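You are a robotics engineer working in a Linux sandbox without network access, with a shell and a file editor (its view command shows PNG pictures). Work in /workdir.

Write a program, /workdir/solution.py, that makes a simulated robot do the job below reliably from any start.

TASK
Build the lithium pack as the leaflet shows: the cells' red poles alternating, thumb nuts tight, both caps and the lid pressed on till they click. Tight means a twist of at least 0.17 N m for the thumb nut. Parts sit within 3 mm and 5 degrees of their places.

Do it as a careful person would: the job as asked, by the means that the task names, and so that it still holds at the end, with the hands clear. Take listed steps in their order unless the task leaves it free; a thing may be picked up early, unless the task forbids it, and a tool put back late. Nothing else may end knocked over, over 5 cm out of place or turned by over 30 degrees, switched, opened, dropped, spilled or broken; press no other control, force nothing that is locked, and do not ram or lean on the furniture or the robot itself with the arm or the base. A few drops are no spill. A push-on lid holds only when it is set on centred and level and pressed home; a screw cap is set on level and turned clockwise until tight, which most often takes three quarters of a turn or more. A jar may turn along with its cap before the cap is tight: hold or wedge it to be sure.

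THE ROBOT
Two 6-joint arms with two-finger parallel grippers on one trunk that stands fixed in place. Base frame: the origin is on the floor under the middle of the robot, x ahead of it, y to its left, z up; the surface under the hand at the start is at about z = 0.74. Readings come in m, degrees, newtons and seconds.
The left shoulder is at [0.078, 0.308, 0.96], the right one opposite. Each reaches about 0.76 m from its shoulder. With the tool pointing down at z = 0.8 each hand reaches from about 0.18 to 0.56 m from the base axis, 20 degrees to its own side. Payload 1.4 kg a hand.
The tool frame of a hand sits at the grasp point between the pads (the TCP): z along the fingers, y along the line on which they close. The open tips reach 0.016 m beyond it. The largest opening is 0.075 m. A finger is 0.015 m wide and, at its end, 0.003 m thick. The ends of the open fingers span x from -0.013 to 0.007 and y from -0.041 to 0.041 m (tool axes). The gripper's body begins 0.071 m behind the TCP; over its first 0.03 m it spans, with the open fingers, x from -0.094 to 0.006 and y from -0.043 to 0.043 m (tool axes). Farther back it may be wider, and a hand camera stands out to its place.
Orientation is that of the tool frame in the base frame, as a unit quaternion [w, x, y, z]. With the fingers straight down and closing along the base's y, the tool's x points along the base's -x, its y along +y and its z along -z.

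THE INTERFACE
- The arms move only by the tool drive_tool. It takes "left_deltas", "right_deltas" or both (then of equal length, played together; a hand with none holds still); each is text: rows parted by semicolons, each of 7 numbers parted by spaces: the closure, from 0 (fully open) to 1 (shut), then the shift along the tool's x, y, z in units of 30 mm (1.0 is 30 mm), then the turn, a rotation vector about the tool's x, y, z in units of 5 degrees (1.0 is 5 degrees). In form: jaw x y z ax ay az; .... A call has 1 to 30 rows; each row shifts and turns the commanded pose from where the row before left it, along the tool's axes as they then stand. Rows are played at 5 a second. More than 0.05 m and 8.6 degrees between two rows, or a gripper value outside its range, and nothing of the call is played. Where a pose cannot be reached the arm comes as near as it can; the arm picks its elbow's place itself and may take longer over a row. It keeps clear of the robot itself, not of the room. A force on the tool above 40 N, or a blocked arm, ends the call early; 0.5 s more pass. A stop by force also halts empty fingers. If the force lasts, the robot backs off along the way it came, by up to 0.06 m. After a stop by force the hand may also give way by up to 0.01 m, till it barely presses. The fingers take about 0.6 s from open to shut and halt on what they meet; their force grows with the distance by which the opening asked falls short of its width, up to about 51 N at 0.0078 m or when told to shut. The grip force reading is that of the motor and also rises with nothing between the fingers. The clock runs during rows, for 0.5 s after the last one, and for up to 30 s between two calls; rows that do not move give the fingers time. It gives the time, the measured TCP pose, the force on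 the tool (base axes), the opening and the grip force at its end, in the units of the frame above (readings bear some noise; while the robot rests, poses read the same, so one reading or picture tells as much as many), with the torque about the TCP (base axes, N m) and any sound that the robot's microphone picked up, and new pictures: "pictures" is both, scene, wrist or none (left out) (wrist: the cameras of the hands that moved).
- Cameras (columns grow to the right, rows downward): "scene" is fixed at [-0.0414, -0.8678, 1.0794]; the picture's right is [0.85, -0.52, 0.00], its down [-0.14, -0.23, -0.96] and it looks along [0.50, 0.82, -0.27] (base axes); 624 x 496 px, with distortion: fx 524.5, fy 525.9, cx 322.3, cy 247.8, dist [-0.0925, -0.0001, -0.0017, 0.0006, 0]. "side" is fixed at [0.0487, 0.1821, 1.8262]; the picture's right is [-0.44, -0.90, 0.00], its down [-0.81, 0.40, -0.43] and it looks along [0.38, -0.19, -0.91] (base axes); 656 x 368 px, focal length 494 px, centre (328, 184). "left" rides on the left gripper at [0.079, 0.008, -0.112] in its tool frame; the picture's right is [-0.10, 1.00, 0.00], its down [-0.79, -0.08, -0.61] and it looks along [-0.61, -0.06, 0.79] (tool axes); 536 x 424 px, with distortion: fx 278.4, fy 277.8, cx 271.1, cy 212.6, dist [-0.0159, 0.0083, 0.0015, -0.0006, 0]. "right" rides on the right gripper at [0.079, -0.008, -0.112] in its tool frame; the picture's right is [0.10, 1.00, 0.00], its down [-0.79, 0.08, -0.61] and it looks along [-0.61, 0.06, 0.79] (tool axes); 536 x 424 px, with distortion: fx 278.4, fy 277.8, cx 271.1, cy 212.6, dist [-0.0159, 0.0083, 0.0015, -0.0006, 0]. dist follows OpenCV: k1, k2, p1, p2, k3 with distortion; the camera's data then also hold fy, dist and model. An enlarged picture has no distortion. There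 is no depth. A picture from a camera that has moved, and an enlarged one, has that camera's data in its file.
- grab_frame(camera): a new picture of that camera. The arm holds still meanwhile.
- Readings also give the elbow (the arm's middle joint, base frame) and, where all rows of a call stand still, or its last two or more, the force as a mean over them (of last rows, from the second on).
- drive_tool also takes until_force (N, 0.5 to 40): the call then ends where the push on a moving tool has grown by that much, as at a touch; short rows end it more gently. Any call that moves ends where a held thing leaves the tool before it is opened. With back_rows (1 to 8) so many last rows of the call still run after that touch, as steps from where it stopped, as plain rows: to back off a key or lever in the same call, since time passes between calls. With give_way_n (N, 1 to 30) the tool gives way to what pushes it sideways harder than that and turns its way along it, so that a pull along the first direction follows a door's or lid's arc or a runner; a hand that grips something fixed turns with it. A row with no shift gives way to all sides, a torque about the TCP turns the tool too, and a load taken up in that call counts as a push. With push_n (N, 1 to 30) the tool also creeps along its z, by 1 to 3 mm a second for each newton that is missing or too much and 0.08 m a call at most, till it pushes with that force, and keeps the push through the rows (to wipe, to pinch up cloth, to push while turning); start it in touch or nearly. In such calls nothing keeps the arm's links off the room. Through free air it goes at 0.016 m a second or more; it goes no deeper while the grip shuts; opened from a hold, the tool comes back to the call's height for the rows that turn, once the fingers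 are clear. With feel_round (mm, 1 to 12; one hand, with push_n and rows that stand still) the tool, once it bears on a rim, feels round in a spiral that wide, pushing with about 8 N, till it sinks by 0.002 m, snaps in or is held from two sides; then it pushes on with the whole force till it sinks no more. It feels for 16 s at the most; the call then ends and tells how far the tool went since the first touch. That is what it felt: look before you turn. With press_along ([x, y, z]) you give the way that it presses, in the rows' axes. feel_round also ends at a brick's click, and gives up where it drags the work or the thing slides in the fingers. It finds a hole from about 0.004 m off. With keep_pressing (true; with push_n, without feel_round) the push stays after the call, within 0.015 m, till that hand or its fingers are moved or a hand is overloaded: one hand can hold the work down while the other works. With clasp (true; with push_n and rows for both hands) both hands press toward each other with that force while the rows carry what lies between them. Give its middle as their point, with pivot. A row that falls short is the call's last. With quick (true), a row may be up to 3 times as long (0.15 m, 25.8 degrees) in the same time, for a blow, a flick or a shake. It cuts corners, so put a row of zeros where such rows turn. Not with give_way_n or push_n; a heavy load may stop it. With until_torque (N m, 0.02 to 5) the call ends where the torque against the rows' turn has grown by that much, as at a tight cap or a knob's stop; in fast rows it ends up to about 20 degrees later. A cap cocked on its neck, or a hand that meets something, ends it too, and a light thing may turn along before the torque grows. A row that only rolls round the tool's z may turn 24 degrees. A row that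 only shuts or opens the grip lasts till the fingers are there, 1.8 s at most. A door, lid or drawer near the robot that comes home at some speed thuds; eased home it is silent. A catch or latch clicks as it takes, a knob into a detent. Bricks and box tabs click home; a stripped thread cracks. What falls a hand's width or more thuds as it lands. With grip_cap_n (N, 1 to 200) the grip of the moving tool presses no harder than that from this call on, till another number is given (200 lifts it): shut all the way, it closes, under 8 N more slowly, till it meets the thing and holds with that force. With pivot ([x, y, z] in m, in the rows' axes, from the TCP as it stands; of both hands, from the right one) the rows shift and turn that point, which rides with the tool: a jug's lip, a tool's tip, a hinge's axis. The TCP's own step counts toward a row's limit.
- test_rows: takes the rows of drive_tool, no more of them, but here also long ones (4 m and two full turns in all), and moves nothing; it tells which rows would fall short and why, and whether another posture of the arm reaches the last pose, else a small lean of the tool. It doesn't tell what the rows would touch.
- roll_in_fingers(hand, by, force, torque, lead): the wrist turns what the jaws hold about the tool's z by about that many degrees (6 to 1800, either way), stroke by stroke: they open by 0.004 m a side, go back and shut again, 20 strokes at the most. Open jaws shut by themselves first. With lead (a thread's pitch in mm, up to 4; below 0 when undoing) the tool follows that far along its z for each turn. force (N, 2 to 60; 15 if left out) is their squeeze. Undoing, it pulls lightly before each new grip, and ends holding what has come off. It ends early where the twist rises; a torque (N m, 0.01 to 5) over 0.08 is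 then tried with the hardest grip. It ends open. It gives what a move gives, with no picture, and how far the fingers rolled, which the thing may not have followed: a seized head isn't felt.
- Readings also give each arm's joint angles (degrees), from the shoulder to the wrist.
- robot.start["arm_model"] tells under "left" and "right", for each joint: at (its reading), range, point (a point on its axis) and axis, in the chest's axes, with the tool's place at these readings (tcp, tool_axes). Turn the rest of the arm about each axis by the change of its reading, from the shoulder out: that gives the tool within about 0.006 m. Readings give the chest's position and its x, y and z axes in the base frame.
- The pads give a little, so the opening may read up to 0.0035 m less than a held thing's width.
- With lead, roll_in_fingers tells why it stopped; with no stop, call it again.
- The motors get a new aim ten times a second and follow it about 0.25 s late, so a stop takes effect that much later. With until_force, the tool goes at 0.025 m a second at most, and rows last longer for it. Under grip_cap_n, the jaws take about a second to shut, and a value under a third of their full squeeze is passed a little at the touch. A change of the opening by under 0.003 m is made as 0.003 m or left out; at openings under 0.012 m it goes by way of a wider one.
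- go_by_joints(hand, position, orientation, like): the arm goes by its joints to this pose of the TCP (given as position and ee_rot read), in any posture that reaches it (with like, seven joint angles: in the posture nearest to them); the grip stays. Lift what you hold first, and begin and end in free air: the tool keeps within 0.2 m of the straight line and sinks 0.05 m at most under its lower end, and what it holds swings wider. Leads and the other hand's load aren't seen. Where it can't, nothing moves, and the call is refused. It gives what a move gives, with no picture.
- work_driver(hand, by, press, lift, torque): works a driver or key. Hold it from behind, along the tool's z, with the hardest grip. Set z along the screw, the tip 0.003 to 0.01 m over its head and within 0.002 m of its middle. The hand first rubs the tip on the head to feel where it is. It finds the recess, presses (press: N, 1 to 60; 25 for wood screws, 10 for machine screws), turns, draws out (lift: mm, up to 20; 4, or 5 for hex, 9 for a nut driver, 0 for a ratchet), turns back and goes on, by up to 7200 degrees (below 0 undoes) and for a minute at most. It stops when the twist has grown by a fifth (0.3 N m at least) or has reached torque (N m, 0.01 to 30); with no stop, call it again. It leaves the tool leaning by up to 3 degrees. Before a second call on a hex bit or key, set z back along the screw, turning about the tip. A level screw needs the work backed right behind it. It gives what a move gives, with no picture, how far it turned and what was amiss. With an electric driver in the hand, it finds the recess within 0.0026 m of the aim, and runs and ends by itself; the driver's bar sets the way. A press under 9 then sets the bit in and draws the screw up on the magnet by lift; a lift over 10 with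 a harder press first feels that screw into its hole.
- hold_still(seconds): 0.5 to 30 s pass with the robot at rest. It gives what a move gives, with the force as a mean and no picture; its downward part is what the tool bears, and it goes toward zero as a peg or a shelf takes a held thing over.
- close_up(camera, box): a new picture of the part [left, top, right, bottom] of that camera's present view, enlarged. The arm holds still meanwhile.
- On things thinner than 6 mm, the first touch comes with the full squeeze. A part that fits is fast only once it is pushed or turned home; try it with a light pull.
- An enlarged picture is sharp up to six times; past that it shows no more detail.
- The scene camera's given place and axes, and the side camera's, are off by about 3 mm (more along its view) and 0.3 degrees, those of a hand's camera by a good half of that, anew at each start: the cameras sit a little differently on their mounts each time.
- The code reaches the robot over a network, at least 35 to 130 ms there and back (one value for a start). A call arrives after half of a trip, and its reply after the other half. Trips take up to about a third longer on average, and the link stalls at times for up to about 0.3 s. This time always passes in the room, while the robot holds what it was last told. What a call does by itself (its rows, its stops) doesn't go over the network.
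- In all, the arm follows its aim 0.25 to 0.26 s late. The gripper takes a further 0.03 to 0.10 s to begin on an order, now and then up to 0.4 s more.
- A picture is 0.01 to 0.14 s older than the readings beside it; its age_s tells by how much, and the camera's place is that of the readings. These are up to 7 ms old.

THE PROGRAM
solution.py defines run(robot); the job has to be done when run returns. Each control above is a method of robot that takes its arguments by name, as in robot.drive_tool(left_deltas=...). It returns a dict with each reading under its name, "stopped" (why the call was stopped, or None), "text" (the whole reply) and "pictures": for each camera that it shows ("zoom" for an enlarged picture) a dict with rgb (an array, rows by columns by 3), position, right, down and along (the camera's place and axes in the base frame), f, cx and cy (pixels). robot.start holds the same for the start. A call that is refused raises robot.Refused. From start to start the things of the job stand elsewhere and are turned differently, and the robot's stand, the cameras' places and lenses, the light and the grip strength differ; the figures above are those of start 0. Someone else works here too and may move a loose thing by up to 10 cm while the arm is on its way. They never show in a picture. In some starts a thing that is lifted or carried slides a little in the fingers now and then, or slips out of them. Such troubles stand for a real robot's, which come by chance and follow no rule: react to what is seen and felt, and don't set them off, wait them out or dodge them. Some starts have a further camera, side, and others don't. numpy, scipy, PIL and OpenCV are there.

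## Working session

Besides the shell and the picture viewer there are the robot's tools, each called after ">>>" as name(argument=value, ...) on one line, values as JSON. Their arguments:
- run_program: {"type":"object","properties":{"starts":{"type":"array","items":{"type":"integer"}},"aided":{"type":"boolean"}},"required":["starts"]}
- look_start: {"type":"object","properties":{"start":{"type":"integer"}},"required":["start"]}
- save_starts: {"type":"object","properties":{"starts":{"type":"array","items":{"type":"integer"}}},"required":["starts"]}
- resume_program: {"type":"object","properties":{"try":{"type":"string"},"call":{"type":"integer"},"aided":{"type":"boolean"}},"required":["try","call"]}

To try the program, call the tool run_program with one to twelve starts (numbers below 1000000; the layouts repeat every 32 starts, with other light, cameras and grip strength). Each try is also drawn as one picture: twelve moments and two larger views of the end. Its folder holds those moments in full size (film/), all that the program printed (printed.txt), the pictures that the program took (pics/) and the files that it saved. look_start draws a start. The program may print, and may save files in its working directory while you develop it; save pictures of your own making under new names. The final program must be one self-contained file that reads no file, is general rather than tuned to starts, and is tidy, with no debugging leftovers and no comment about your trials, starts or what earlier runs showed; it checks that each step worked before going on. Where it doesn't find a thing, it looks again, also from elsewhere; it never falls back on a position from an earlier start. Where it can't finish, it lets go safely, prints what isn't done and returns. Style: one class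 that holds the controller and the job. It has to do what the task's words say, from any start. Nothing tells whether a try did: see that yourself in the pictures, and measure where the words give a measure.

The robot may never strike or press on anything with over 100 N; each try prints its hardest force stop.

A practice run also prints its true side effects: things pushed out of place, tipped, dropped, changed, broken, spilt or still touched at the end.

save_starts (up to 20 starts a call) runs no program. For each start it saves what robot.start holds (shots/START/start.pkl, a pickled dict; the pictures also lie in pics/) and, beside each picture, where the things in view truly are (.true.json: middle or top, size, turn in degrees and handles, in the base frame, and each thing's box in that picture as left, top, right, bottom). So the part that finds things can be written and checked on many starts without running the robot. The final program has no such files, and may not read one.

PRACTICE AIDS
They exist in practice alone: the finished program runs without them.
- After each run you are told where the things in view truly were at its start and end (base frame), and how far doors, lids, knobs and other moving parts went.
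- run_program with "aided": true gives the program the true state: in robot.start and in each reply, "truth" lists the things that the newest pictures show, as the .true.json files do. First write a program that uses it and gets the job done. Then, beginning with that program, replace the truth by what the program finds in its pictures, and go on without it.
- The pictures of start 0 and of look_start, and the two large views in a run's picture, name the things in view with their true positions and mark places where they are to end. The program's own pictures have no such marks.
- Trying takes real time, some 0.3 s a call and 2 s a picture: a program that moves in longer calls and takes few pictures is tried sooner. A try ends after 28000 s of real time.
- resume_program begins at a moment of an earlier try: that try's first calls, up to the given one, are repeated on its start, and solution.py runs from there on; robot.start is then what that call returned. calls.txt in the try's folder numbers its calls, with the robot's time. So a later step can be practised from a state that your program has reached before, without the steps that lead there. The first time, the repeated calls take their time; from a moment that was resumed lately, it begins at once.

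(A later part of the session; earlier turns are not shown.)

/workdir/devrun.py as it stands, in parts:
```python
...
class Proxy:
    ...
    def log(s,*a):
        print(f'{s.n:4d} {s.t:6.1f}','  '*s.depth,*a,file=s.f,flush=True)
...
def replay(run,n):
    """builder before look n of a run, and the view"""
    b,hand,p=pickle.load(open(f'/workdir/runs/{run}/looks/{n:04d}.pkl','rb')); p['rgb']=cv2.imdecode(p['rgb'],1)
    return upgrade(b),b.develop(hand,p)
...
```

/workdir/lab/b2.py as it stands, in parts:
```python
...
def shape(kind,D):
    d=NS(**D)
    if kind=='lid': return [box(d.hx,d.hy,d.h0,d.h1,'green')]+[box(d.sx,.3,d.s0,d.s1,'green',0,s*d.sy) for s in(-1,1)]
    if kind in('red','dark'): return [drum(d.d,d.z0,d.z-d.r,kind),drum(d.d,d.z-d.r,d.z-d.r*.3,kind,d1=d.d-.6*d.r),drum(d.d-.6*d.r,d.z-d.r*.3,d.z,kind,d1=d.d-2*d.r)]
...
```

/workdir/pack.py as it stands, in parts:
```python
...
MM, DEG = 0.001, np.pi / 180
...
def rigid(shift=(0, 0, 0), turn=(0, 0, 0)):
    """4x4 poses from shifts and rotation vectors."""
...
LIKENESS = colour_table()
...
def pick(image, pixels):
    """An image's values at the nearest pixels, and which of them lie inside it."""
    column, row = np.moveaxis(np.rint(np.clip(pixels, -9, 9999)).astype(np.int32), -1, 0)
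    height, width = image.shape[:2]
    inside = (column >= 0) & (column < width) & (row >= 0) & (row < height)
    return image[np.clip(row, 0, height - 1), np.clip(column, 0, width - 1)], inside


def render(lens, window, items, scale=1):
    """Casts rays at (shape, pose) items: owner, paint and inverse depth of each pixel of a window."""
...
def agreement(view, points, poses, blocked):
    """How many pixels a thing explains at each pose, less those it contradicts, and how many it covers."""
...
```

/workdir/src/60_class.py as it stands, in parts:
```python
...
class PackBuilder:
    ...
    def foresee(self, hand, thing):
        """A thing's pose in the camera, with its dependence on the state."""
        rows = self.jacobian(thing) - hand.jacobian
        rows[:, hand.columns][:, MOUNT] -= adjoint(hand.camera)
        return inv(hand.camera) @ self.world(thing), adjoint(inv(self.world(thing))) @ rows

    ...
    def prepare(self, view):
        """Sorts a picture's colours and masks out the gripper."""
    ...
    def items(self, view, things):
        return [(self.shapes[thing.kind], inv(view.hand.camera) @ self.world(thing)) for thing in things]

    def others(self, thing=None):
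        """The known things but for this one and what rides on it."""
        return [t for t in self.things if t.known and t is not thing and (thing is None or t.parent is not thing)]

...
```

```bash
cd /workdir; cat src/80_job.py
```

```text
    # ------------------------------------------------------------ looking again

    def look_at(self, point):
        """Takes a picture of a point from a viewpoint chosen by chance among the easy ones."""
        yaws, tilts, ranges = np.array(list(product(np.arange(-90, 91, 30) * DEG, np.arange(0, 46, 15) * DEG, (0.24, 0.3, 0.36)))).T
        views = []
        for hand in self.hands:
            x, y, _ = point - hand.base
            poses = (planar(*point, np.arctan2(y, x) + yaws) @ rigid(turn=-tilts[:, None] * Y) @ DOWN
                     @ rigid(-hand.mount[:3, 3] - np.outer(ranges, (-0.3, 0, 0.95))))
            good = (leeway(self.reach(hand, poses)) > 3 * DEG) & (self.room(hand, poses, hand_balls(WIDEST)) > 0.03) & (poses[:, 2, 3] > TABLE + 0.15)
            costs = 6 * ranges + tilts + 4 * norm(poses[:, :3, 3] - hand.pose[:3, 3], axis=1) + self.dice.uniform(0, 1.5, len(poses))
            views += [Record(cost=cost, hand=hand, pose=pose) for cost, pose in zip(costs[good], poses[good])]
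        if views:
            best = min(views, key=by_cost)
            self.employ(best.hand)
            self.travel(best.hand, best.pose)
            self.set_jaws(best.hand, WIDEST)
            return self.look(best.hand)

    def search(self, wanted):
        """Looks for missing things wherever they are likeliest: near their last trace, and where no picture has shown the table."""
        spots = np.stack(np.meshgrid(np.arange(self.table[0, 0] - 0.02, 0.7, 0.02), np.arange(-0.7, 0.7, 0.02), TABLE), -1)[:, :, 0]
        odds = 0.2 + (abs(spots[..., 1] - self.table[:, 1].mean()) < np.ptp(self.table[:, 1]) / 2 + 0.05)
        for trace in [thing.trace for thing in wanted if not thing.known and thing.trace is not None]:
            odds += 100 * np.exp(-norm(spots[..., :2] - trace, axis=2) / 0.06)
        for _ in range(20):
            if all(thing.known for thing in wanted):
                return
            point = spots.reshape(-1, 3)[cv2.GaussianBlur(odds, (0, 0), 1.5).argmax()]
            view = self.look_at(point)
            odds *= np.where(norm(spots - point, axis=2) < 0.05, 0.6, 1)
            if view:
                seen = apply(inv(view.hand.camera), spots)
                shade, inside = pick(np.where(self.widen(self.hidden(view, None, False), 8), -1, view.shades), project(view.lens, seen))
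                odds *= np.where(inside & (shade >= 0) & (norm(seen, axis=2) < 0.45), 0.6 - 0.4 * LIKENESS[shade, 0], 1)
        for thing in wanted:
            thing.trace = None

    def watch(self, hand, *things):
        """Takes a picture in which some things have to show, unless they are hidden."""
        for _ in range(2):
            view = self.look(hand)
            missing = [thing for thing in things if thing.misses or not thing.known]
            if not missing:
                return view
        for thing in missing:
            if thing.parent is None or thing.misses > 5 and thing.parent not in self.hands:
                self.forget(thing)
        raise RuntimeError(f"the {missing[0].kind} is not where it should be")

    def line_up(self, hand, things, target, slack, point=np.eye(4)):
        """Nudges and looks in turn until the tool is at a pose that depends on where some things are seen."""
        for _ in range(4):
            self.settle(hand, target(), slack, point)
            self.watch(hand, *things)
            if self.near(hand, target(), 1.3 * slack, point):
                return
        if not self.near(hand, target(), slack + 3 * MM, point):
            raise RuntimeError(f"the {hand.name} hand does not line up with the {things[0].kind}")

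    # ------------------------------------------------------------ taking and putting

    def take(self, move):
        """Grips a thing, having made sure by sight that it is still there and the fingers are free."""
        hand, thing, grip = move.hand, move.thing, GRIPS[move.thing.kind]
        width, skew, planned = grip.widths[move.grasp], twist(inv(move.take) @ move.skew @ move.take), self.world(thing)
        opening = opening_for(thing.kind, width, move.skew)

        def grasp(height=0.0):
            return raised(self.world(thing) @ move.skew @ move.take, height)

        self.tried.append(grasp())
        self.employ(hand)
        self.set_jaws(hand, opening)
        self.travel(hand, self.above(hand, grasp(grip.bite + LIFT), 0.012))
        view = self.watch(hand, thing)
        if thing.kind == "cell" and not thing.parent:
            self.face(thing, [view])
        shift = twist(inv(planned) @ self.world(thing))
        if norm(shift[:3]) > 0.015 or norm(shift[3:]) > 10 * DEG or self.clearance(grasp()[None], hand_balls(opening), [thing])[0] < -MM:
            raise RuntimeError(f"things have moved round the {thing.kind}")
        self.line_up(hand, [thing], lambda: grasp(grip.bite + 0.006), 1.5 * MM)
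        self.glide(hand, grasp())
        self.line_up(hand, [thing], grasp, 1.2 * MM)
        self.set_jaws(hand, 0)
        if abs(hand.opening + MM - width) > 0.004 + 0.005 * grip.hinged[move.grasp] + 0.03 * norm(skew[3:]):
            self.set_jaws(hand, max(opening, hand.opening + 0.008))
            self.glide(hand, grasp(grip.bite + LIFT))
            if thing.parent is not self.rack:
                self.forget(thing)
            raise RuntimeError(f"the fingers missed the {thing.kind}")
        if norm(skew) > 0.01:
            self.attach(thing, hand, inv(move.take), adjoint(move.take) @ (scatter(3, 1, 3, 2, 3, 2) + np.outer(skew, skew) / 9) @ adjoint(move.take).T)
        else:
            kept = np.array([1, 0, 1, 0, 1, thing.kind in ROUND])
            self.hand_over(thing, hand, inv(move.take), kept, scatter(0.3, 0.2, 0.3, 0.1, 0.5, 0.3), move.take)
        hand.held, thing.grasp = thing, move.grasp

    def lift(self, hand, height):
        """Takes up the held thing's weight, goes straight up and sees that it comes along."""
        hand.weight = GRIPS[hand.held.kind].weight
        self.glide(hand, self.above(hand, self.tool_at(hand, hand.wanted), height))
        self.watch(hand, hand.held)

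    def release(self, hand, parent, level=None):
        """Lets the held thing's weight down and opens the fingers; it then rests upright, or as in a given pose."""
        thing = hand.held
        self.relax(hand)
        if level is None:
            level = (inv(parent.pose) if parent else np.eye(4)) @ self.world(thing)
            level = planar(*level[:2, 3], level[2, 3] if parent else TABLE, heading(level))
        self.set_jaws(hand, opening_for(thing.kind, GRIPS[thing.kind].widths[thing.grasp]))
        self.hand_over(thing, parent, level, np.array([1, 1, parent is not None, 0, 0, 1]),
                       scatter(0.6, 0.6, 0.6 * bool(parent), 0.3, 0.3, 1), rigid(turn=-twist(level)[3:]))
        hand.held = None

    def withdraw(self, hand, thing):
        """Draws the open fingers clear of a thing and sees that it stays."""
        self.glide(hand, self.above(hand, hand.pose, GRIPS[thing.kind].bite + LIFT))
        self.watch(hand, thing)

    def set_down(self, move, anyhow):
        """Puts the held thing on a free spot of the table; with anyhow, also where it comes to rest too high."""
        hand, thing = move.hand, move.thing
        spot = move.spot @ move.put @ inv(GRIPS[thing.kind].poses[move.grasp]) @ self.turn_of(thing)
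        self.travel(hand, raised(spot, 0.025) @ inv(thing.pose))
        self.look(hand)
        if any(apart(thing.kind, spot, other.kind, self.world(other)) < 0.005 for other in self.others(thing)):
            raise RuntimeError("the spot on the table is taken")
        self.settle(hand, raised(spot, 0.006) @ inv(thing.pose), 3 * MM, thing.pose)
        self.glide(hand, raised(spot, -0.004) @ inv(thing.pose), 0.005)
        if (self.world(thing) - spot)[2, 3] > 0.009 and not anyhow:
            self.tried.append(hand.pose)
            self.lift(hand, 0.03)
            raise RuntimeError("something lies on the spot on the table")
        self.release(hand, None, spot)
        self.withdraw(hand, thing)

    @staticmethod
    def turn_of(thing):
        """Which of its like-looking turns a thing has in the fingers."""
        grip = GRIPS[thing.kind]
        turn = heading(grip.poses[thing.grasp] @ thing.pose)
        return planar(0, 0, 0, turn if thing.kind in ROUND else np.round(turn / np.pi) * np.pi)

    def offset(self, seat, part):
        """A part's pose as seen from its seat."""
        return inv(self.case.pose @ self.goal(seat)) @ self.world(part)

    def insert(self, move, seat):
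        """Lines the held part up over its seat and lowers it in.

        A landing on the rim tells how deep the part sits in the fingers and how the arm drifts; it then tries round about."""
        hand, part, grip = move.hand, move.thing, GRIPS[seat.kind]
        turn, aside, drift = move.put @ inv(grip.poses[move.grasp]), np.zeros(3), np.zeros(3)

        def tool(height):
            return self.case.pose @ self.goal(seat) @ rigid(aside + height * Z) @ turn @ self.turn_of(part) @ inv(part.pose)

        self.tried.append(tool(0))
        self.travel(hand, self.above(hand, tool(grip.rise), 0.01))
        self.watch(hand, self.case)
        self.clicked = False
        for aim in ROUND_ABOUT:
            aside = aim - drift
            self.line_up(hand, [self.case, part], lambda: tool(grip.entry + HOVER), 0.6 * MM, part.pose)
            hover = self.tool_at(hand, hand.wanted)
            self.glide(hand, tool(max(grip.entry - 0.015, -0.004)), 0.005)
            landing = self.offset(seat, part)[:3, 3]
            inside = landing[2] < grip.entry - 0.0035
            if not inside and not self.clicked:
                self.touch(part, landing[2] - grip.entry + 0.5 * MM)
                self.glide(hand, raised(hover, 0.002))
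            if inside or self.clicked:
                seat.part = part
                return self.glide(hand, tool(-0.003))
            drift += 0.6 * np.clip(landing - aim, -3 * MM, 3 * MM) * [1, 1, 0]
            self.watch(hand, part)
        self.lift(hand, grip.rise - grip.entry)
        raise RuntimeError(f"the {part.kind} does not go in")

    def fasten(self, hand, seat):
        """Makes the part in a seat fast, lets go and checks how it sits."""
        part = seat.part
        if seat.kind == "nut":
            self.tighten(hand, seat)
        else:
            self.press_home(hand, seat)
            self.release(hand, self.case)
        self.withdraw(hand, part)
        self.inspect(seat)

    def inspect(self, seat):
        """A seat is done if its part is fast and in place; a part that is beside it or on its rim counts as loose again."""
        offset = self.offset(seat, seat.part)
        aside, up, tilt = norm(offset[:2, 3]), offset[2, 3], np.arccos(min(offset[2, 2], 1))
        seat.done = seat.fast and aside < 4 * MM and up < 3 * MM and tilt < 5 * DEG
        if aside > 6 * MM or up > GRIPS[seat.kind].entry - 2 * MM:
            seat.part, seat.fast = None, False

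    def press_home(self, hand, seat):
        """Presses a part down: a loose fit lightly, a push fit ever harder until it clicks."""
        if seat.kind not in CLICKING:
            self.bear(hand, -3.0)
            seat.fast = True
        for force in (8, 14, 20, 24, 28):
            if not seat.fast:
                try:
                    self.bear(hand, -force)
                finally:
                    seat.fast = self.clicked

    def swing(self, hand, nut, tool, sense, widest, **options):
        """Turns the tool round a nut, clockwise for sense 1, as far as the arm can follow."""
        axis = rigid(self.world(nut)[:3, 3])
        tools = axis @ planar(0, 0, 0, -sense * np.arange(0, widest, 4) * DEG) @ inv(axis) @ tool
        path = self.reach(hand, tools)
        free = (leeway(path) > min(5 * DEG, leeway(path[0]) - DEG)) & (self.clearance(tools, hand_balls(hand.opening), [nut]) > -MM)
        return self.follow(hand, path[:2 + np.r_[free[2:], False].argmin()], **options)

    def tighten(self, hand, seat):
        """Screws a nut down stroke by stroke, until two strokes in a row end at the twist that makes it tight."""
        nut, stops = seat.part, 0

        def grasp():
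            return planar(*self.world(nut)[:3, 3], heading(self.tool_at(hand, hand.wanted) @ inv(ON_NUT))) @ ON_NUT

        for _ in range(16):
            stopped = self.swing(hand, nut, self.tool_at(hand, hand.wanted), 1, 250, until_torque=TIGHT)["stopped"]
            stops = stops + 1 if "torque" in str(stopped) else 0
            if hand.held:
                self.release(hand, self.case)
            else:
                self.set_jaws(hand, opening_for("nut", GRIPS["nut"].widths[0]))
            self.loosen(nut, scatter(0, 0, 0.7, 0, 0, 0))
            if stops == 2:
                seat.fast = True
                return
            self.swing(hand, nut, grasp(), -1, 60 if stops else 250)
            self.line_up(hand, [nut], grasp, 1.5 * MM)
            self.set_jaws(hand, 0)

    # ------------------------------------------------------------ the job

    def carry(self, move):
        if not move.hand.held:
            grip, in_case = GRIPS[move.thing.kind], move.thing.parent is self.case
            self.take(move)
            self.lift(move.hand, max(grip.bite + LIFT, in_case * grip.rise))

    def shift(self, move, anyhow=False):
        if np.isinf(move.cost):
            raise RuntimeError("there is no free spot in reach")
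        if GRIPS[move.thing.kind].hinged[move.grasp]:
            return self.stand_up(move)
        self.carry(move)
        self.set_down(move, anyhow)

    def stand_up(self, move):
        """Hinges a flat cell up by its studs, lets go and looks how it stands."""
        hand, cell = move.hand, move.thing
        self.take(move)
        self.forget(cell)
        hand.held, cell.trace = None, move.spot[:2, 3]
        self.follow(hand, self.reach(hand, move.tools @ inv(move.tools[0]) @ hand.pose), 0.01)
        self.relax(hand)
        self.set_jaws(hand, WIDEST)
        self.glide(hand, self.above(hand, hand.pose, 0.03))
        self.look(hand)
        self.search([cell])

    def shove(self, move):
        """Pushes a thing along the table and looks where it has come to lie."""
        hand, thing = move.hand, move.thing
        self.employ(hand)
        self.set_jaws(hand, 0)
        self.travel(hand, raised(self.world(thing) @ move.tools[0], 0.04))
        self.watch(hand, thing)
        tools = self.world(thing) @ move.tools
        self.glide(hand, tools[0])
        self.settle(hand, tools[0], 2 * MM)
        self.forget(thing)
        thing.trace = move.spot[:2, 3]
        self.glide(hand, tools[-1], 0.008)
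        self.glide(hand, tools[-2])
        self.glide(hand, raised(tools[-2], 0.04))
        self.search([thing])

    def dislodge(self, seat):
        """Where no part for a seat can be taken, looks for them afresh and, if that does not help, shoves one."""
        for part in self.loose(seat.kind):
            self.forget(part)
        self.search(self.of_kind(seat.kind))
        if self.plan(seat) is None:
            moves = [self.plan_shove(part) for part in self.loose(seat.kind) if not part.parent]
            if np.isfinite(list(map(by_cost, moves))).any():
                self.shove(min(moves, key=by_cost))

    def slide_case(self, move):
        hand = move.hand
        self.take(move)
        tools = move.spot @ inv(move.spot[0]) @ hand.pose
        self.follow(hand, self.reach(hand, tools), 0.012)
        self.settle(hand, tools[-1], 4 * MM, self.case.pose, 6 * DEG)
        self.release(hand, None)
        self.loosen(self.case, scatter(3, 3, 0, 0, 0, 2))
        self.withdraw(hand, self.case)

    def bring_case(self):
        """One step towards having the case where the hands reach all its seats; True once it is there."""
        move = self.plan_case()
        if move is None:
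            return True
        if not move.blockers:
            return self.slide_case(move)
        for thing in move.blockers:
            self.shift(self.relay(thing, keep_off=[("case", pose, 0.04) for pose in move.spot]))

    def make_room(self):
        """One step towards clearing away the small parts that the cells would hem in; True once there are none."""
        pack = [Record(kind="pack", parent=None, pose=self.case.pose)]
        for part in self.loose():
            if part.kind in SMALL and np.min(self.takes(part, self.loose(), pack)[0]) > np.min(self.takes(part, self.loose())[0]) + RELAY:
                move = self.relay(part)
                if np.isfinite(move.cost):
                    return self.shift(move)
        return True

    def fill(self, seat):
        """One step towards filling a seat; True once it is filled."""
        if seat.part:
            self.inspect(seat)
        move = None if seat.done else self.plan(seat)
        if seat.done:
            return True
        if move is None:
            if self.bring_case():
                self.dislodge(seat)
        elif seat.part:
            self.take(move)
            self.fasten(move.hand, seat)
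        elif move.spot is None:
            self.carry(move)
            self.insert(move, seat)
            self.fasten(move.hand, seat)
        else:
            self.shift(move)
        return seat.done

    def empty(self, hand):
        """Lets go of what a hand holds: where it stands if it stands, else on a free spot of the table."""
        thing = hand.held
        self.drive(hand, np.zeros((2, 6)))
        if hand.opening < GRIPS[thing.kind].widths[thing.grasp] - 0.005:
            hand.held, hand.weight = None, 0.0
            self.forget(thing)
        elif thing is self.case or any(seat.part is thing for seat in self.seats):
            self.release(hand, None if thing is self.case else self.case)
            self.withdraw(hand, thing)
        else:
            self.shift(self.relay(thing), anyhow=True)
            self.forget(thing)

    def recover(self):
        """Frees the hands after a mishap, and looks for what is lost."""
        for hand in self.hands:
            if hand.held:
                self.empty(hand)
            elif hand.jaw == 1:
                self.set_jaws(hand, hand.opening + 0.01)
        self.search([thing for thing in self.things if not thing.known and thing.trace is not None])

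    def persist(self, step, *arguments):
        """Repeats a step until it reports success, with a recovery after each mishap."""
        trouble = None
        for _ in range(14):
            try:
                if trouble:
                    self.recover()
                trouble = None
                if step(*arguments):
                    return
            except RuntimeError as error:
                trouble = error
        raise RuntimeError(trouble or "a part is missing or out of reach")

    def clear_hands(self):
        for hand in self.hands:
            if hand.held:
                self.empty(hand)
            self.park(hand)
        return True

    def build(self):
        try:
            self.survey()
            self.search(self.things)
            if not self.case.known:
                raise RuntimeError("the case is not to be found")
            self.persist(self.bring_case)
            self.persist(self.make_room)
            for seat in self.seats:
                self.persist(self.fill, seat)
        except (RuntimeError, self.robot.Refused) as error:
            print(f"Stopped, as {error}. Not done:", ", ".join(seat.name for seat in self.seats if not seat.done))
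        try:
            self.persist(self.clear_hands)
        except (RuntimeError, self.robot.Refused) as error:
            print(f"The hands are not clear, as {error}.")
```

```bash
cd /workdir; cat src/40_picture.py; cat t75.py; cat t70.py; cat devrun.py; cat solution.py
```

```text
# ---------------------------------------------------------------- pictures

def project(lens, points):
    return points[..., :2] / np.maximum(points[..., 2:], 1e-3) * lens[:2] + lens[2:]


def pick(image, pixels):
    """An image's values at the nearest pixels, and which of them lie inside it."""
    column, row = np.moveaxis(np.rint(np.clip(pixels, -9, 9999)).astype(np.int32), -1, 0)
    height, width = image.shape[:2]
    inside = (column >= 0) & (column < width) & (row >= 0) & (row < height)
    return image[np.clip(row, 0, height - 1), np.clip(column, 0, width - 1)], inside


def render(lens, window, items, scale=1):
    """Casts rays at (shape, pose) items: owner, paint and inverse depth of each pixel of a window."""
    lens, (low, high) = lens * scale, np.ceil(np.multiply(window, scale)).astype(int)
    size = tuple(high - low)[::-1]
    scene = Record(low=low, scale=scale, owner=np.full(size, -1, np.int8), paint=np.zeros(size, np.int8), near=np.zeros(size, np.float32))
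    columns, rows = (((np.arange(low[k], high[k]) - lens[2 + k]) / lens[k]).astype(np.float32) for k in (0, 1))
    for number, (shape, pose) in enumerate(items):
        pixels = np.clip(project(lens, apply(pose, shape.corners)) - low, -1, 9999)
        starts = np.maximum(np.minimum.reduceat(pixels, shape.first).astype(int), 0)
        ends = np.minimum(np.maximum.reduceat(pixels, shape.first).astype(int) + 1, high - low)
        for k in np.flatnonzero((ends > starts).all(1)):
            solid, (x0, y0), (x1, y1) = shape.solids[k], starts[k], ends[k]
            normals = solid.normals @ pose[:3, :3].T
            offsets = solid.offsets + normals @ pose[:3, 3] + 1e-9
            slopes = (normals / offsets[:, None]).astype(np.float32)[..., None, None]
            near = slopes[:, 0] * columns[x0:x1] + (slopes[:, 1] * rows[y0:y1, None] + slopes[:, 2])
            enter, leave = near[offsets < 0].min(0, initial=1e3), near[offsets > 0].max(0, initial=0)
            box = np.s_[y0:y1, x0:x1]
            hit = (enter >= leave) & (enter > scene.near[box])
            scene.near[box][hit], scene.owner[box][hit], scene.paint[box][hit] = enter[hit], number, solid.paint
    return scene


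def outline(view, shape, pose, scene, blocked, reach):
    """Points on a shape's visible edges, with their normals in the picture and the paints on both sides.

    The shape is the scene's first item.  A point is sharp where the paint changes across it."""
    facing = shape.normals @ inv(pose)[:3, 3] > shape.offsets
    left, right = facing[shape.edges[:, 2]], facing[shape.edges[:, 3]]
    crease = (shape.normals[shape.edges[:, 2]] * shape.normals[shape.edges[:, 3]]).sum(1) < 0.85
    edges = shape.edges[(left != right) | (left & crease)]
    pixels = project(view.lens, apply(pose, shape.corners))
    along = pixels[edges[:, 1]] - pixels[edges[:, 0]]
    length = norm(along, axis=1) + 1e-9
    counts = np.clip(np.rint(length / 5), 1, 100).astype(int) * (length > 1)
    which = np.repeat(np.arange(len(edges)), counts)
    share = ((np.arange(len(which)) - np.repeat(np.cumsum(counts) - counts, counts) + 0.5) / counts[which])[:, None]
    points = shape.corners[edges[which, 0]] * (1 - share) + shape.corners[edges[which, 1]] * share
    normals = along[which, ::-1] * [-1, 1] / length[which, None]
    seen = apply(pose, points)
    pixels = project(view.lens, seen)[:, None]
    across = (pixels + SIDES[:, None] * max(1, reach / 8) * normals[:, None]) * scene.scale - scene.low
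    beside = pixels * scene.scale - scene.low + [[-1.1], [1.1]] * normals[:, None]
    paints, inside = pick(scene.paint, across)
    sharp = np.ptp(pick(scene.paint, beside)[0], axis=1) > 0
    keep = (inside.all(1) & (pick(scene.owner, beside)[0] == 0).any(1) & (sharp | (np.ptp(paints[:, 2:6], axis=1) == 0))
            & (pick(scene.near, beside)[0].min(1) * (seen[:, 2] * (1 - 1.5 / scene.scale / view.lens[0]) - 0.4 * MM) < 1)
            & ~pick(blocked, pixels + [[-reach - 1], [0], [reach + 1]] * normals[:, None])[0].any(1))
    return Record(points=points[keep], normals=normals[keep], paints=paints[keep], sharp=sharp[keep])


SIDES = np.array([-4.3, -3.3, -2.3, -1.3, 1.3, 2.3, 3.3, 4.3])
NEARNESS = np.array([0.15, 0.25, 0.3, 0.3])


def find_edges(view, marks, pose, reach):
    """Where the picture's edge lies along each normal (pixels), and whether one was found.

    The paints choose the edge, and the steepest change of colour near it gives its exact place."""
    pixels, normals = project(view.lens, apply(pose, marks.points))[:, None], marks.normals[:, None]
    step = max(1, reach / 8)
    half = int(np.ceil(reach / step))
    profile = pick(view.shades, pixels + np.arange(-half - 4, half + 5)[:, None] * step * normals)[0]
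    profile = profile[:, np.arange(2 * half + 1)[:, None] + np.rint(SIDES).astype(int) + 4]
    likeness = LIKENESS[profile, marks.paints[:, None]]
    inner = np.maximum(marks.paints[:, 3], marks.paints[:, 4])[:, None, None]
    likeness = np.where(marks.paints[:, None] == 0, (likeness + 1 - LIKENESS[profile, inner]) / 2, likeness)
    merit = (likeness[..., :4] @ NEARNESS) * (likeness[..., 4:] @ NEARNESS[::-1]) * (1 - np.linspace(-0.5, 0.5, 2 * half + 1)**2)
    chosen = marks.sharp & (merit.max(1) > 0.25)
    found, shift = chosen | (reach < 4), chosen * (merit.argmax(1) - half) * step
    fine = np.arange(-4, 4.1, 0.5)
    line = pixels + (shift[:, None] + fine * step)[..., None] * normals
    colours = sum(cv2.remap(view.rgb, (line + side * normals[..., ::-1] * [1, -1]).astype(np.float32), None,
                            cv2.INTER_LINEAR, borderMode=cv2.BORDER_REPLICATE) for side in (-1.5, -0.5, 0.5, 1.5)) / 4
    slope, fine = norm(colours[:, 2:] - colours[:, :-2], axis=2), fine[1:-1]
    row, peak = np.arange(len(slope)), (slope * np.exp(-fine**2 / 12))[:, 1:-1].argmax(1) + 1
    for _ in range(2):
        peak = np.clip(peak + np.sign(slope[row, peak + 1] - slope[row, peak - 1]).astype(int)
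                       * (slope[row, peak] < np.maximum(slope[row, peak + 1], slope[row, peak - 1])), 1, len(fine) - 2)
    before, top, after = slope[row, peak - 1], slope[row, peak], slope[row, peak + 1]
    found &= (top >= before) & (top >= after) & (top > np.where(marks.sharp, 9, 4))
    shift = shift + step * (fine[peak] + 0.25 * (before - after) / np.minimum(before - 2 * top + after, -1e-6))
    return shift + (pixels * normals).sum((1, 2)), found


def agreement(view, points, poses, blocked):
    """How many pixels a thing explains at each pose, less those it contradicts, and how many it covers."""
    seen = apply(poses, points[:, :3])
    eyes = -(poses[..., None, :3, 3] @ poses[..., :3, :3])[..., 0, :]
    facing = np.maximum(eyes @ points[:, 3:6].T - (points[:, :3] * points[:, 3:6]).sum(1), 0)
    shade, inside = pick(np.where(blocked, -1, view.shades), project(view.lens, seen))
    area = facing * points[:, 6] * view.lens[0]**2 / np.maximum(seen[..., 2], 0.03)**3
    covered = area * (inside & (shade >= 0))
    return (covered * (LIKENESS[shade, points[:, 7].astype(int)] - 0.4)).sum(-1), covered.sum(-1), area.sum(-1)


def blurred(fit, spread):
    """A fit whose own error has a further covariance."""
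    blur = inv(np.eye(6) + fit.information @ spread)
    return Record(**vars(fit) | {"information": blur @ fit.information, "pull": blur @ fit.pull})


def best_step(merit, spread, count=500):
    """The small motion of most merit, by ever narrower random sampling within a covariance."""
    dice = np.random.default_rng(0)
    values, vectors = np.linalg.eigh(spread)
    basis, best = vectors * np.sqrt(np.maximum(values, 0)), np.zeros((1, 6))
    for width in (1, 0.35, 0.15, 0.07, 0.03):
        tries = np.vstack([best, best[dice.integers(len(best), size=count)] + width * dice.normal(size=(count, 6))])
        scores = merit(tries @ basis.T)
        best, count = tries[np.argsort(-scores + 0.004 * abs(scores) * np.square(tries).sum(1))[:12]], 160
    return basis @ best[0]


"""looks after which several things had moved at once (from saved states)"""
from off import *
import devrun
from multiprocessing import Pool
def one(run):
    out=[]; last=None
    for f in sorted(os.listdir(f'runs/{run}/looks'))[13:]:
        b,hand,p=pickle.load(open(f'runs/{run}/looks/{f}','rb'))
        now={t.name:t.pose[:3,3].copy() for t in b.things if t.known and t.parent is None}
        if last:
            d=[norm(p-last[1][k])/MM for k,p in now.items() if k in last[1]]
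            if sum(np.array(d)>4)>=2: out.append(f'{last[0][:4]}:{sum(np.array(d)>4)}x{max(d):.0f}')
        last=(f,now)
    return run+' '+' '.join(out)
if __name__=='__main__':
    with Pool(2) as pool:
        for r in pool.imap(one,sys.argv[1:]): print(r,flush=True)
"""regression: replay looks with the current code against src_v4"""
from off import *
import devrun,time,collections
from devrun import replay, U
from multiprocessing import Pool
def one(run):
    out=[]; stats=collections.Counter(); t0=time.process_time()
    lines=[l for l in open(f'runs/{run}/log.txt') if len(l.split())>2 and l.split()[2]=='look']
    for l in lines[::int(os.environ.get('STEP',3))]:
        n=int(l.split()[0]); old=set(l.split('seen')[1].split('|')[0].split()); oldmiss=l.split('missed')[1].split(']')[0]
        try: b,v=replay(run,n)
        except FileNotFoundError: continue
        if v.lens[0]>400: continue
        before={t.name:(t.known,t.pose.copy()) for t in b.things}
        orp=b.register_pack; b.register_pack=lambda v:(out.append(f"{run} {n} REGISTER_PACK"),orp(v)); b.study(v); new={t.name.replace(' ','') for t in v.seen}; stats['looks']+=1; stats['seen']+=len(new); stats['oldseen']+=len(old)
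        miss=[t.name for t in b.things if (t.misses or not t.known) and f"'{t.name}'" not in oldmiss]
        moved=[(t.name,twist(inv(before[t.name][1])@t.pose)/U) for t in v.seen if before[t.name][0] and norm((t.pose-before[t.name][1])[:3,3])>2.5*MM]
        if miss or moved: out.append(f'{run} {n} newly missed {miss} moved {moved}')
    return '\n'.join(out+[f'{run} {dict(stats)} cpu/look {(time.process_time()-t0)/stats["looks"]:.2f}'])
if __name__=='__main__':
    with Pool(2) as pool:
        for r in pool.imap(one,sys.argv[1:]): print(r,flush=True)
"""development wrapper: logs, overlays, snapshots"""
import os; os.environ['OPENBLAS_NUM_THREADS']='1'
import sys, pickle, json, time, traceback, functools
import numpy as np, cv2
cv2.setNumThreads(1)
import pack
from pack import *
np.set_printoptions(precision=1,suppress=True,linewidth=200)
U=np.repeat([MM,DEG],3)
class Proxy:
    def __init__(s,robot,n=0):
        s.r=robot; s.n=n; s.start=robot.start; s.Refused=robot.Refused; s.t=robot.start.get('time',0); s.f=open('log.txt','a'); s.depth=0; s.last=None
    def log(s,*a):
        print(f'{s.n:4d} {s.t:6.1f}','  '*s.depth,*a,file=s.f,flush=True)
    def __getattr__(s,name):
        fn=getattr(s.r,name)
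        def call(**k):
            s.n+=1
            r=fn(**k); s.t=r.get('time',s.t); s.last=r
            txt=[l for l in r.get('text','').split('\n') if l and not l.startswith(('time','left_','right_','chest','left joints allow','right joints allow','stop'))]
            if name not in('grab_frame','close_up') and (txt or r.get('stopped')): s.log('!',name,{a:b for a,b in k.items() if 'deltas' not in a},str(r.get('stopped')).split(';')[0],txt)
            return r
        return call
def brief(a):
    if isinstance(a,list): return '+'.join(map(brief,a))
    if isinstance(a,Record):
        if hasattr(a,'name'): return a.name
        if hasattr(a,'tools') and not hasattr(a,'take'): return f'[{a.hand.name} {a.thing.name} cost {a.cost:.1f}]'
        if hasattr(a,'take'): return f'[{a.hand.name} {a.thing.name} tilt {np.degrees(np.arcsin(-a.take[2,0])):.0f} g{a.grasp} cost {a.cost:.1f} skew {twist(a.skew)[3:]/DEG} spot {None if a.spot is None else np.round(a.spot.reshape(-1,4,4)[-1,:2,3],3).tolist()}]'
    if isinstance(a,(int,float,str)): return f'{a:.4g}' if isinstance(a,float) else str(a)
    return ''
def traced(name):
    def f(s,*a,**k):
        if not s.robot: return getattr(PackBuilder,name)(s,*a,**k)
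        s.robot.log(name,*[brief(x) for x in a]); s.robot.depth+=1
        try: return getattr(PackBuilder,name)(s,*a,**k)
        except RuntimeError as e:
            if not getattr(e,'told',0): s.robot.log('TROUBLE',e); e.told=1
            raise
        finally: s.robot.depth-=1
    return f
def overlay(b,view,scale=1.5):
    img=cv2.resize(view.raw,None,fx=scale,fy=scale,interpolation=cv2.INTER_CUBIC).copy()
    for t in b.others():
        pose=inv(view.hand.camera)@b.world(t)
        if pose[2,3]<0.02 or pose[2,3]>0.45: continue
        m=b.marks(view,t,pose,1)
        if m is None: continue
        px=(project(view.lens,apply(pose,m.points))+0.5)*scale-0.5
        col=(0,255,0) if t in view.seen else (255,0,255)
        for (x,y),s in zip(px,m.sharp):
            cv2.circle(img,(int(round(x*16)),int(round(y*16))),10 if s else 4,col if s else (0,200,255),-1,cv2.LINE_AA,4)
    return img
SHAPES={}
class Dev(PackBuilder):
    draw=True
    keep=True
    def __getstate__(s): return {k:v for k,v in s.__dict__.items() if k not in('robot','shapes','skins')}
    def __setstate__(s,d):
        s.__dict__.update(d); s.robot=None
        if not SHAPES: SHAPES.update(shapes={kind: assemble(solids) for kind, solids in SOLIDS.items()},skins={kind: skin(solids) for kind, solids in SOLIDS.items()})
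        s.__dict__.update(SHAPES)
    def develop(s,hand,p):
        if s.keep and s.robot:
            os.makedirs('looks',exist_ok=True); q=dict(p); q['rgb']=cv2.imencode('.png',p['rgb'])[1]
            pickle.dump((s,hand,q),open(f'looks/{s.robot.n:04d}.pkl','wb'))
        return super().develop(hand,p)
    def snap(s,tag):
        pickle.dump(s,open(f'state_{s.robot.n}.pkl','wb')); s.robot.log('SNAP',tag)
    def fill(s,seat):
        s.snap(seat.name); return traced('fill')(s,seat)
    def bring_case(s):
        s.snap('case'); return traced('bring_case')(s)
    def insert(s,move,seat):
        s.pending=(move,seat); s.snap('insert'); s.pending=None; return traced('insert')(s,move,seat)
    def fasten(s,hand,seat):
        s.pending=(hand,seat); s.snap('fasten'); s.pending=None; return traced('fasten')(s,hand,seat)
    def look(s,hand,*a,**k):
        t0=time.process_time(); v=super().look(hand,*a,**k)
        held=hand.held
        s.robot.log('look',hand.name,'cpu %.1f'%(time.process_time()-t0),'seen',' '.join(t.name.replace(' ','') for t in v.seen),'| missed',[t.name for t in s.things if t.misses or not t.known],
                    ('in hand %s'%(twist(held.pose@inv(s.turn_of(held))@GRIPS[held.kind].poses[held.grasp])/U) if held else ''))
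        if s.draw:
            os.makedirs('ov',exist_ok=True); cv2.imwrite(f'ov/{s.robot.n:04d}.jpg',overlay(s,v)[:int(330*1.5),:,::-1])
        return v
    def glide(s,hand,pose,*a,**k):
        r=super().glide(hand,pose,*a,**k)
        p=hand.held.pose if hand.held else np.eye(4)
        s.robot.log('glide miss',(hand.pose@p-pose@p)[:3,3]/MM,twist(inv(pose)@hand.pose)[3:]/DEG,'F',np.array(r[hand.name+'_force']),'z %.1f'%((hand.pose@p)[2,3]/MM-740))
        return r
    def set_jaws(s,hand,o):
        r=super().set_jaws(hand,o); s.robot.log('jaws %.1f -> %.1f'%(o/MM,hand.opening/MM),r[hand.name+'_gripper_force']); return r
    def withdraw(s,hand,t):
        traced('withdraw')(s,hand,t)
    def swing(s,hand,nut,tool,sense,*a,**k):
        j=hand.joints[5]; r=super().swing(hand,nut,tool,sense,*a,**k)
        s.robot.log('swing %.0f'%((hand.joints[5]-j)/DEG),'Mz',r[hand.name+'_moment'][2],'nut',(inv(s.case.pose)@s.world(nut))[:3,3]/MM); return r
    def inspect(s,seat):
        o=PackBuilder.offset(s,seat,seat.part); super().inspect(seat); s.robot.log('INSPECT',seat.name,np.r_[o[:3,3]/MM,np.arccos(min(o[2,2],1))/DEG],seat.fast,seat.done)
    def offset(s,seat,part):
        o=super().offset(seat,part)
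        if part.parent in s.hands: s.robot.log('LANDED',seat.kind,o[:3,3]/MM,'tilt %.1f'%(np.arccos(min(o[2,2],1))/DEG),'in' if o[2,3]<GRIPS[seat.kind].entry-0.0035 else 'RIM')
        return o
for name in 'shove dislodge stand_up anchor forget recover survey search look_at take lift set_down slide_case line_up travel bear release make_room empty touch'.split():
    setattr(Dev,name,traced(name))
def start(robot,resume=None):
    if resume:
        b=upgrade(pickle.load(open(resume,'rb'))); b.robot=Proxy(robot,int(resume.split('_')[-1][:-4]))
    else: b=Dev(Proxy(robot))
    return b
def guarded(b,fn):
    try: fn()
    except Exception:
        b.robot.log(traceback.format_exc()); print(traceback.format_exc()[-300:])
    b.snap('end')
def replay(run,n):
    """builder before look n of a run, and the view"""
    b,hand,p=pickle.load(open(f'/workdir/runs/{run}/looks/{n:04d}.pkl','rb')); p['rgb']=cv2.imdecode(p['rgb'],1)
    return upgrade(b),b.develop(hand,p)
def upgrade(b):
    b.__dict__.setdefault('tried',[])
    for t in b.things: t.__dict__.setdefault('lost',False); t.__dict__.setdefault('trace',None)
    for h in b.hands: h.__dict__.setdefault('adrift',False); h.__dict__.setdefault('posture',[0,5,0,95,76,90,0])
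    return b
import sys; sys.path.insert(0,'/workdir')
import devrun
def run(robot):
    b=devrun.start(robot); devrun.guarded(b,b.build)
```

```bash
cd /workdir; cat > t76.py <<'EOF'
"""how much better does a turned camera explain the picture?"""
from off import *
import devrun,time
from devrun import replay
from multiprocessing import Pool
TURNS=rigid(turn=np.array(list(product(np.arange(-4.5,4.6,1.5),np.arange(-4.5,4.6,1.5),[0])))*DEG)
def one(run):
    out=[]
    lines=[l for l in open(f'runs/{run}/log.txt') if len(l.split())>2]
    prev=''
    for l in lines:
        w=l.split()
        if w[2]=='look' and (prev=='travel' or int(w[0]) in (234,288)):
            n=int(w[0])
            try: b,v=replay(run,n)
            except FileNotFoundError: continue
            b.prepare(v); t0=time.process_time()
            m=sum(agreement(v,b.skins[t.kind][::3],TURNS@b.foresee(v.hand,t)[0],v.blocked)[0] for t in b.others() if t.parent not in b.hands)
            out.append((m[24]/max(m.max(),1),run,n,m[24],m.max(),m.argmax(),time.process_time()-t0))
        if w[2] in('look','travel','glide','jaws'): prev=w[2]
    return out
if __name__=='__main__':
    with Pool(2) as pool:
        res=sum(pool.map(one,sys.argv[1:]),[])
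    res.sort(); print(len(res))
    for r in res[:25]: print('%.2f %s %d m0 %.0f max %.0f at %d cpu %.2f'%r)
    print(np.percentile([r[0] for r in res],[2,5,10,25,50]))
EOF
time python3 t76.py 028_start15 035_start22 035_start17 035_start19 028_start8 035_start20 035_start21 035_start23
```

```text
422
-4904.70 028_start15 692 m0 -4905 max -4085 at 38 cpu 0.01
-4167.47 035_start22 388 m0 -4167 max -745 at 29 cpu 0.01
-3928.94 035_start19 995 m0 -3929 max -3096 at 30 cpu 0.01
-3470.20 035_start23 549 m0 -3470 max -3351 at 34 cpu 0.01
-3041.72 035_start20 636 m0 -3042 max -2198 at 31 cpu 0.01
-3011.65 035_start22 1302 m0 -3012 max -3012 at 24 cpu 0.01
-2852.51 035_start22 1233 m0 -2853 max -2853 at 24 cpu 0.01
-2796.13 035_start21 489 m0 -2796 max -2421 at 31 cpu 0.01
-2686.11 035_start22 1223 m0 -2686 max -1669 at 36 cpu 0.01
-2497.13 028_start8 694 m0 -2497 max -2497 at 24 cpu 0.01
-2454.15 035_start22 362 m0 -2454 max -2095 at 31 cpu 0.01
-2430.21 035_start21 569 m0 -2430 max -2430 at 24 cpu 0.01
-2331.08 035_start22 792 m0 -2331 max -2331 at 24 cpu 0.01
-2305.45 035_start22 1245 m0 -2305 max -1914 at 31 cpu 0.01
-2301.70 035_start22 1310 m0 -2302 max -1267 at 38 cpu 0.01
-2266.26 035_start20 568 m0 -2266 max -1975 at 17 cpu 0.01
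-2126.88 028_start8 601 m0 -2127 max -2127 at 24 cpu 0.01
-1866.23 035_start17 974 m0 -1866 max -1280 at 31 cpu 0.01
-1844.59 035_start23 469 m0 -1845 max -1845 at 24 cpu 0.01
-1816.30 035_start17 461 m0 -1816 max -1816 at 24 cpu 0.01
-1750.15 035_start19 589 m0 -1750 max -1750 at 24 cpu 0.01
-1732.07 035_start23 876 m0 -1732 max -1078 at 31 cpu 0.01
-1608.70 035_start17 941 m0 -1609 max -1609 at 24 cpu 0.01
-1590.31 035_start20 755 m0 -1590 max -1231 at 31 cpu 0.01
-1559.86 035_start23 683 m0 -1560 max -1560 at 24 cpu 0.01
[-2606.7 -1725.9  -531.3     0.7     1. ]
real	0m6.490s
user	0m11.720s
sys	0m0.217s
```

```bash
cd /workdir; cat > t76.py <<'EOF'
"""how much better does a turned camera explain the picture?"""
from off import *
import devrun,time
from devrun import replay
from multiprocessing import Pool
SH=np.array(list(product(range(-24,25,6),repeat=2)))
def one(run):
    out=[]
    lines=[l for l in open(f'runs/{run}/log.txt') if len(l.split())>2]
    prev=''
    for l in lines:
        w=l.split()
        if w[2]=='look' and (prev=='travel' or int(w[0]) in (234,288)):
            n=int(w[0])
            try: b,v=replay(run,n)
            except FileNotFoundError: continue
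            b.prepare(v); t0=time.process_time()
            scene=render(v.lens,v.whole,b.items(v,b.others()),0.25)
            px=np.argwhere((scene.owner>=0)&~v.blocked[::4,::4][:scene.owner.shape[0],:scene.owner.shape[1]])
            held=[k for k,t in enumerate(b.others()) if t.parent in b.hands]
            px=px[~np.isin(scene.owner[tuple(px.T)],held)]
            sh,ins=pick(np.where(v.blocked,-1,v.shades),px[:,::-1]*4+SH[:,None])
            ok=ins&(sh>=0)
            m=(LIKENESS[sh,scene.paint[tuple(px.T)]]*ok).sum(1)/(ok.sum(1)+1)
            out.append((m[40]/max(m.max(),.01),run,n,m[40],m.max(),*SH[m.argmax()],len(px),time.process_time()-t0))
        if w[2] in('look','travel','glide','jaws'): prev=w[2]
    return out
if __name__=='__main__':
    with Pool(2) as pool:
        res=sum(pool.map(one,sys.argv[1:]),[])
    res.sort(); print(len(res))
    for r in res[:30]: print('%.2f %s %d m0 %.2f max %.2f at %d %d px %d cpu %.2f'%r)
    print(np.percentile([r[0] for r in res],[2,5,10,25,50]))
EOF
time python3 t76.py $(ls runs | grep -E '^(028|035)_')
```

```text
1153
0.00 028_start10 876 m0 0.00 max 0.00 at -24 -24 px 0 cpu 0.00
0.00 028_start10 879 m0 0.00 max 0.00 at -24 -24 px 0 cpu 0.00
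0.00 028_start10 882 m0 0.00 max 0.00 at -24 -24 px 0 cpu 0.00
0.00 028_start10 896 m0 0.00 max 0.00 at -24 -24 px 0 cpu 0.01
0.00 028_start10 913 m0 0.00 max 0.00 at -24 -24 px 0 cpu 0.00
0.00 028_start10 916 m0 0.00 max 0.00 at -24 -24 px 0 cpu 0.00
0.00 028_start10 919 m0 0.00 max 0.00 at -24 -24 px 0 cpu 0.00
0.00 028_start10 936 m0 0.00 max 0.00 at -24 -24 px 0 cpu 0.00
0.00 028_start10 943 m0 0.00 max 0.00 at -24 -24 px 0 cpu 0.00
0.00 028_start10 966 m0 0.00 max 0.00 at -24 -24 px 0 cpu 0.00
0.00 028_start10 983 m0 0.00 max 0.00 at -24 -24 px 0 cpu 0.00
0.00 028_start11 272 m0 0.00 max 0.00 at -24 -24 px 0 cpu 0.00
0.00 028_start13 924 m0 0.00 max 0.00 at -24 -24 px 0 cpu 0.00
0.00 028_start13 938 m0 0.00 max 0.00 at -24 -24 px 0 cpu 0.00
0.00 028_start13 941 m0 0.00 max 0.00 at -24 -24 px 0 cpu 0.00
0.00 028_start13 944 m0 0.00 max 0.00 at -24 -24 px 0 cpu 0.00
0.00 028_start13 954 m0 0.00 max 0.00 at -24 -24 px 0 cpu 0.00
0.00 028_start13 968 m0 0.00 max 0.00 at -24 -24 px 0 cpu 0.00
0.00 028_start14 910 m0 0.00 max 0.00 at -24 -24 px 0 cpu 0.00
0.00 028_start14 927 m0 0.00 max 0.00 at -24 -24 px 0 cpu 0.00
0.00 028_start14 943 m0 0.00 max 0.00 at -24 -24 px 0 cpu 0.00
0.00 028_start14 956 m0 0.00 max 0.00 at -24 -24 px 0 cpu 0.00
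0.00 028_start14 969 m0 0.00 max 0.00 at -24 -24 px 0 cpu 0.00
0.00 028_start8 1062 m0 0.00 max 0.00 at -24 -24 px 0 cpu 0.00
0.00 028_start9 843 m0 0.00 max 0.00 at -24 -24 px 0 cpu 0.00
0.00 028_start9 860 m0 0.00 max 0.00 at -24 -24 px 0 cpu 0.00
0.00 028_start9 971 m0 0.00 max 0.00 at -24 -24 px 0 cpu 0.00
0.00 028_start9 1157 m0 0.00 max 0.00 at -24 -24 px 0 cpu 0.00
0.00 028_start9 1170 m0 0.00 max 0.00 at -24 -24 px 0 cpu 0.00
0.00 028_start9 1184 m0 0.00 max 0.00 at -24 -24 px 0 cpu 0.01
[0.  0.6 1.  1.  1. ]
real	0m12.614s
user	0m22.996s
sys	0m0.490s
```

```bash
cd /workdir; sed -i 's/out.append((m\[40\]\/max(m.max(),.01)/out.append((m[40]-m.max() if len(px)>100 else 0/' t76.py; time python3 t76.py $(ls runs | grep -E '^(028|035)_')
```

```text
1153
-0.36 035_start22 388 m0 0.41 max 0.77 at -18 -12 px 1220 cpu 0.01
-0.31 035_start22 288 m0 0.50 max 0.81 at 6 -12 px 1897 cpu 0.01
-0.26 028_start15 234 m0 0.48 max 0.74 at -24 -6 px 2243 cpu 0.01
-0.25 028_start8 305 m0 0.52 max 0.77 at 12 -12 px 2339 cpu 0.01
-0.16 028_start11 276 m0 0.84 max 0.99 at -6 12 px 156 cpu 0.00
-0.15 028_start11 334 m0 0.74 max 0.89 at -24 12 px 279 cpu 0.00
-0.14 028_start13 957 m0 0.70 max 0.84 at -6 24 px 203 cpu 0.00
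-0.11 028_start11 121 m0 0.74 max 0.85 at 0 -6 px 835 cpu 0.00
-0.10 035_start22 1179 m0 0.59 max 0.69 at -24 24 px 1951 cpu 0.01
-0.09 035_start22 1310 m0 0.46 max 0.55 at 24 -18 px 1378 cpu 0.01
-0.09 035_start22 1192 m0 0.62 max 0.71 at 18 -12 px 2574 cpu 0.01
-0.09 028_start10 939 m0 0.72 max 0.81 at 0 18 px 209 cpu 0.00
-0.09 028_start11 407 m0 0.85 max 0.94 at -6 -24 px 378 cpu 0.00
-0.08 028_start15 752 m0 0.83 max 0.91 at -6 0 px 250 cpu 0.00
-0.08 028_start11 155 m0 0.77 max 0.85 at 6 -6 px 2626 cpu 0.01
-0.08 028_start10 815 m0 0.85 max 0.93 at 6 -6 px 3182 cpu 0.01
-0.08 028_start10 953 m0 0.89 max 0.97 at 24 -12 px 329 cpu 0.00
-0.07 035_start20 325 m0 0.71 max 0.78 at 6 6 px 1623 cpu 0.01
-0.06 028_start8 114 m0 0.83 max 0.89 at -6 6 px 5229 cpu 0.01
-0.06 035_start22 1201 m0 0.41 max 0.48 at -6 -12 px 3644 cpu 0.01
-0.06 028_start11 838 m0 0.88 max 0.94 at -12 6 px 157 cpu 0.01
-0.06 028_start11 269 m0 0.72 max 0.78 at -6 6 px 467 cpu 0.00
-0.05 028_start8 903 m0 0.92 max 0.97 at 0 -6 px 121 cpu 0.00
-0.05 035_start20 262 m0 0.72 max 0.76 at 0 -6 px 2015 cpu 0.01
-0.05 035_start20 72 m0 0.85 max 0.89 at 0 -6 px 2836 cpu 0.01
-0.04 035_start22 1042 m0 0.88 max 0.92 at 0 -6 px 2157 cpu 0.01
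-0.04 035_start17 993 m0 0.89 max 0.93 at 0 -18 px 286 cpu 0.00
-0.04 035_start22 379 m0 0.75 max 0.78 at -6 0 px 3228 cpu 0.01
-0.03 028_start11 346 m0 0.95 max 0.98 at 6 -24 px 240 cpu 0.00
-0.03 035_start16 310 m0 0.90 max 0.93 at 0 -6 px 1207 cpu 0.00
[-0. -0.  0.  0.  0.]
real	0m12.362s
user	0m22.996s
sys	0m0.467s
```

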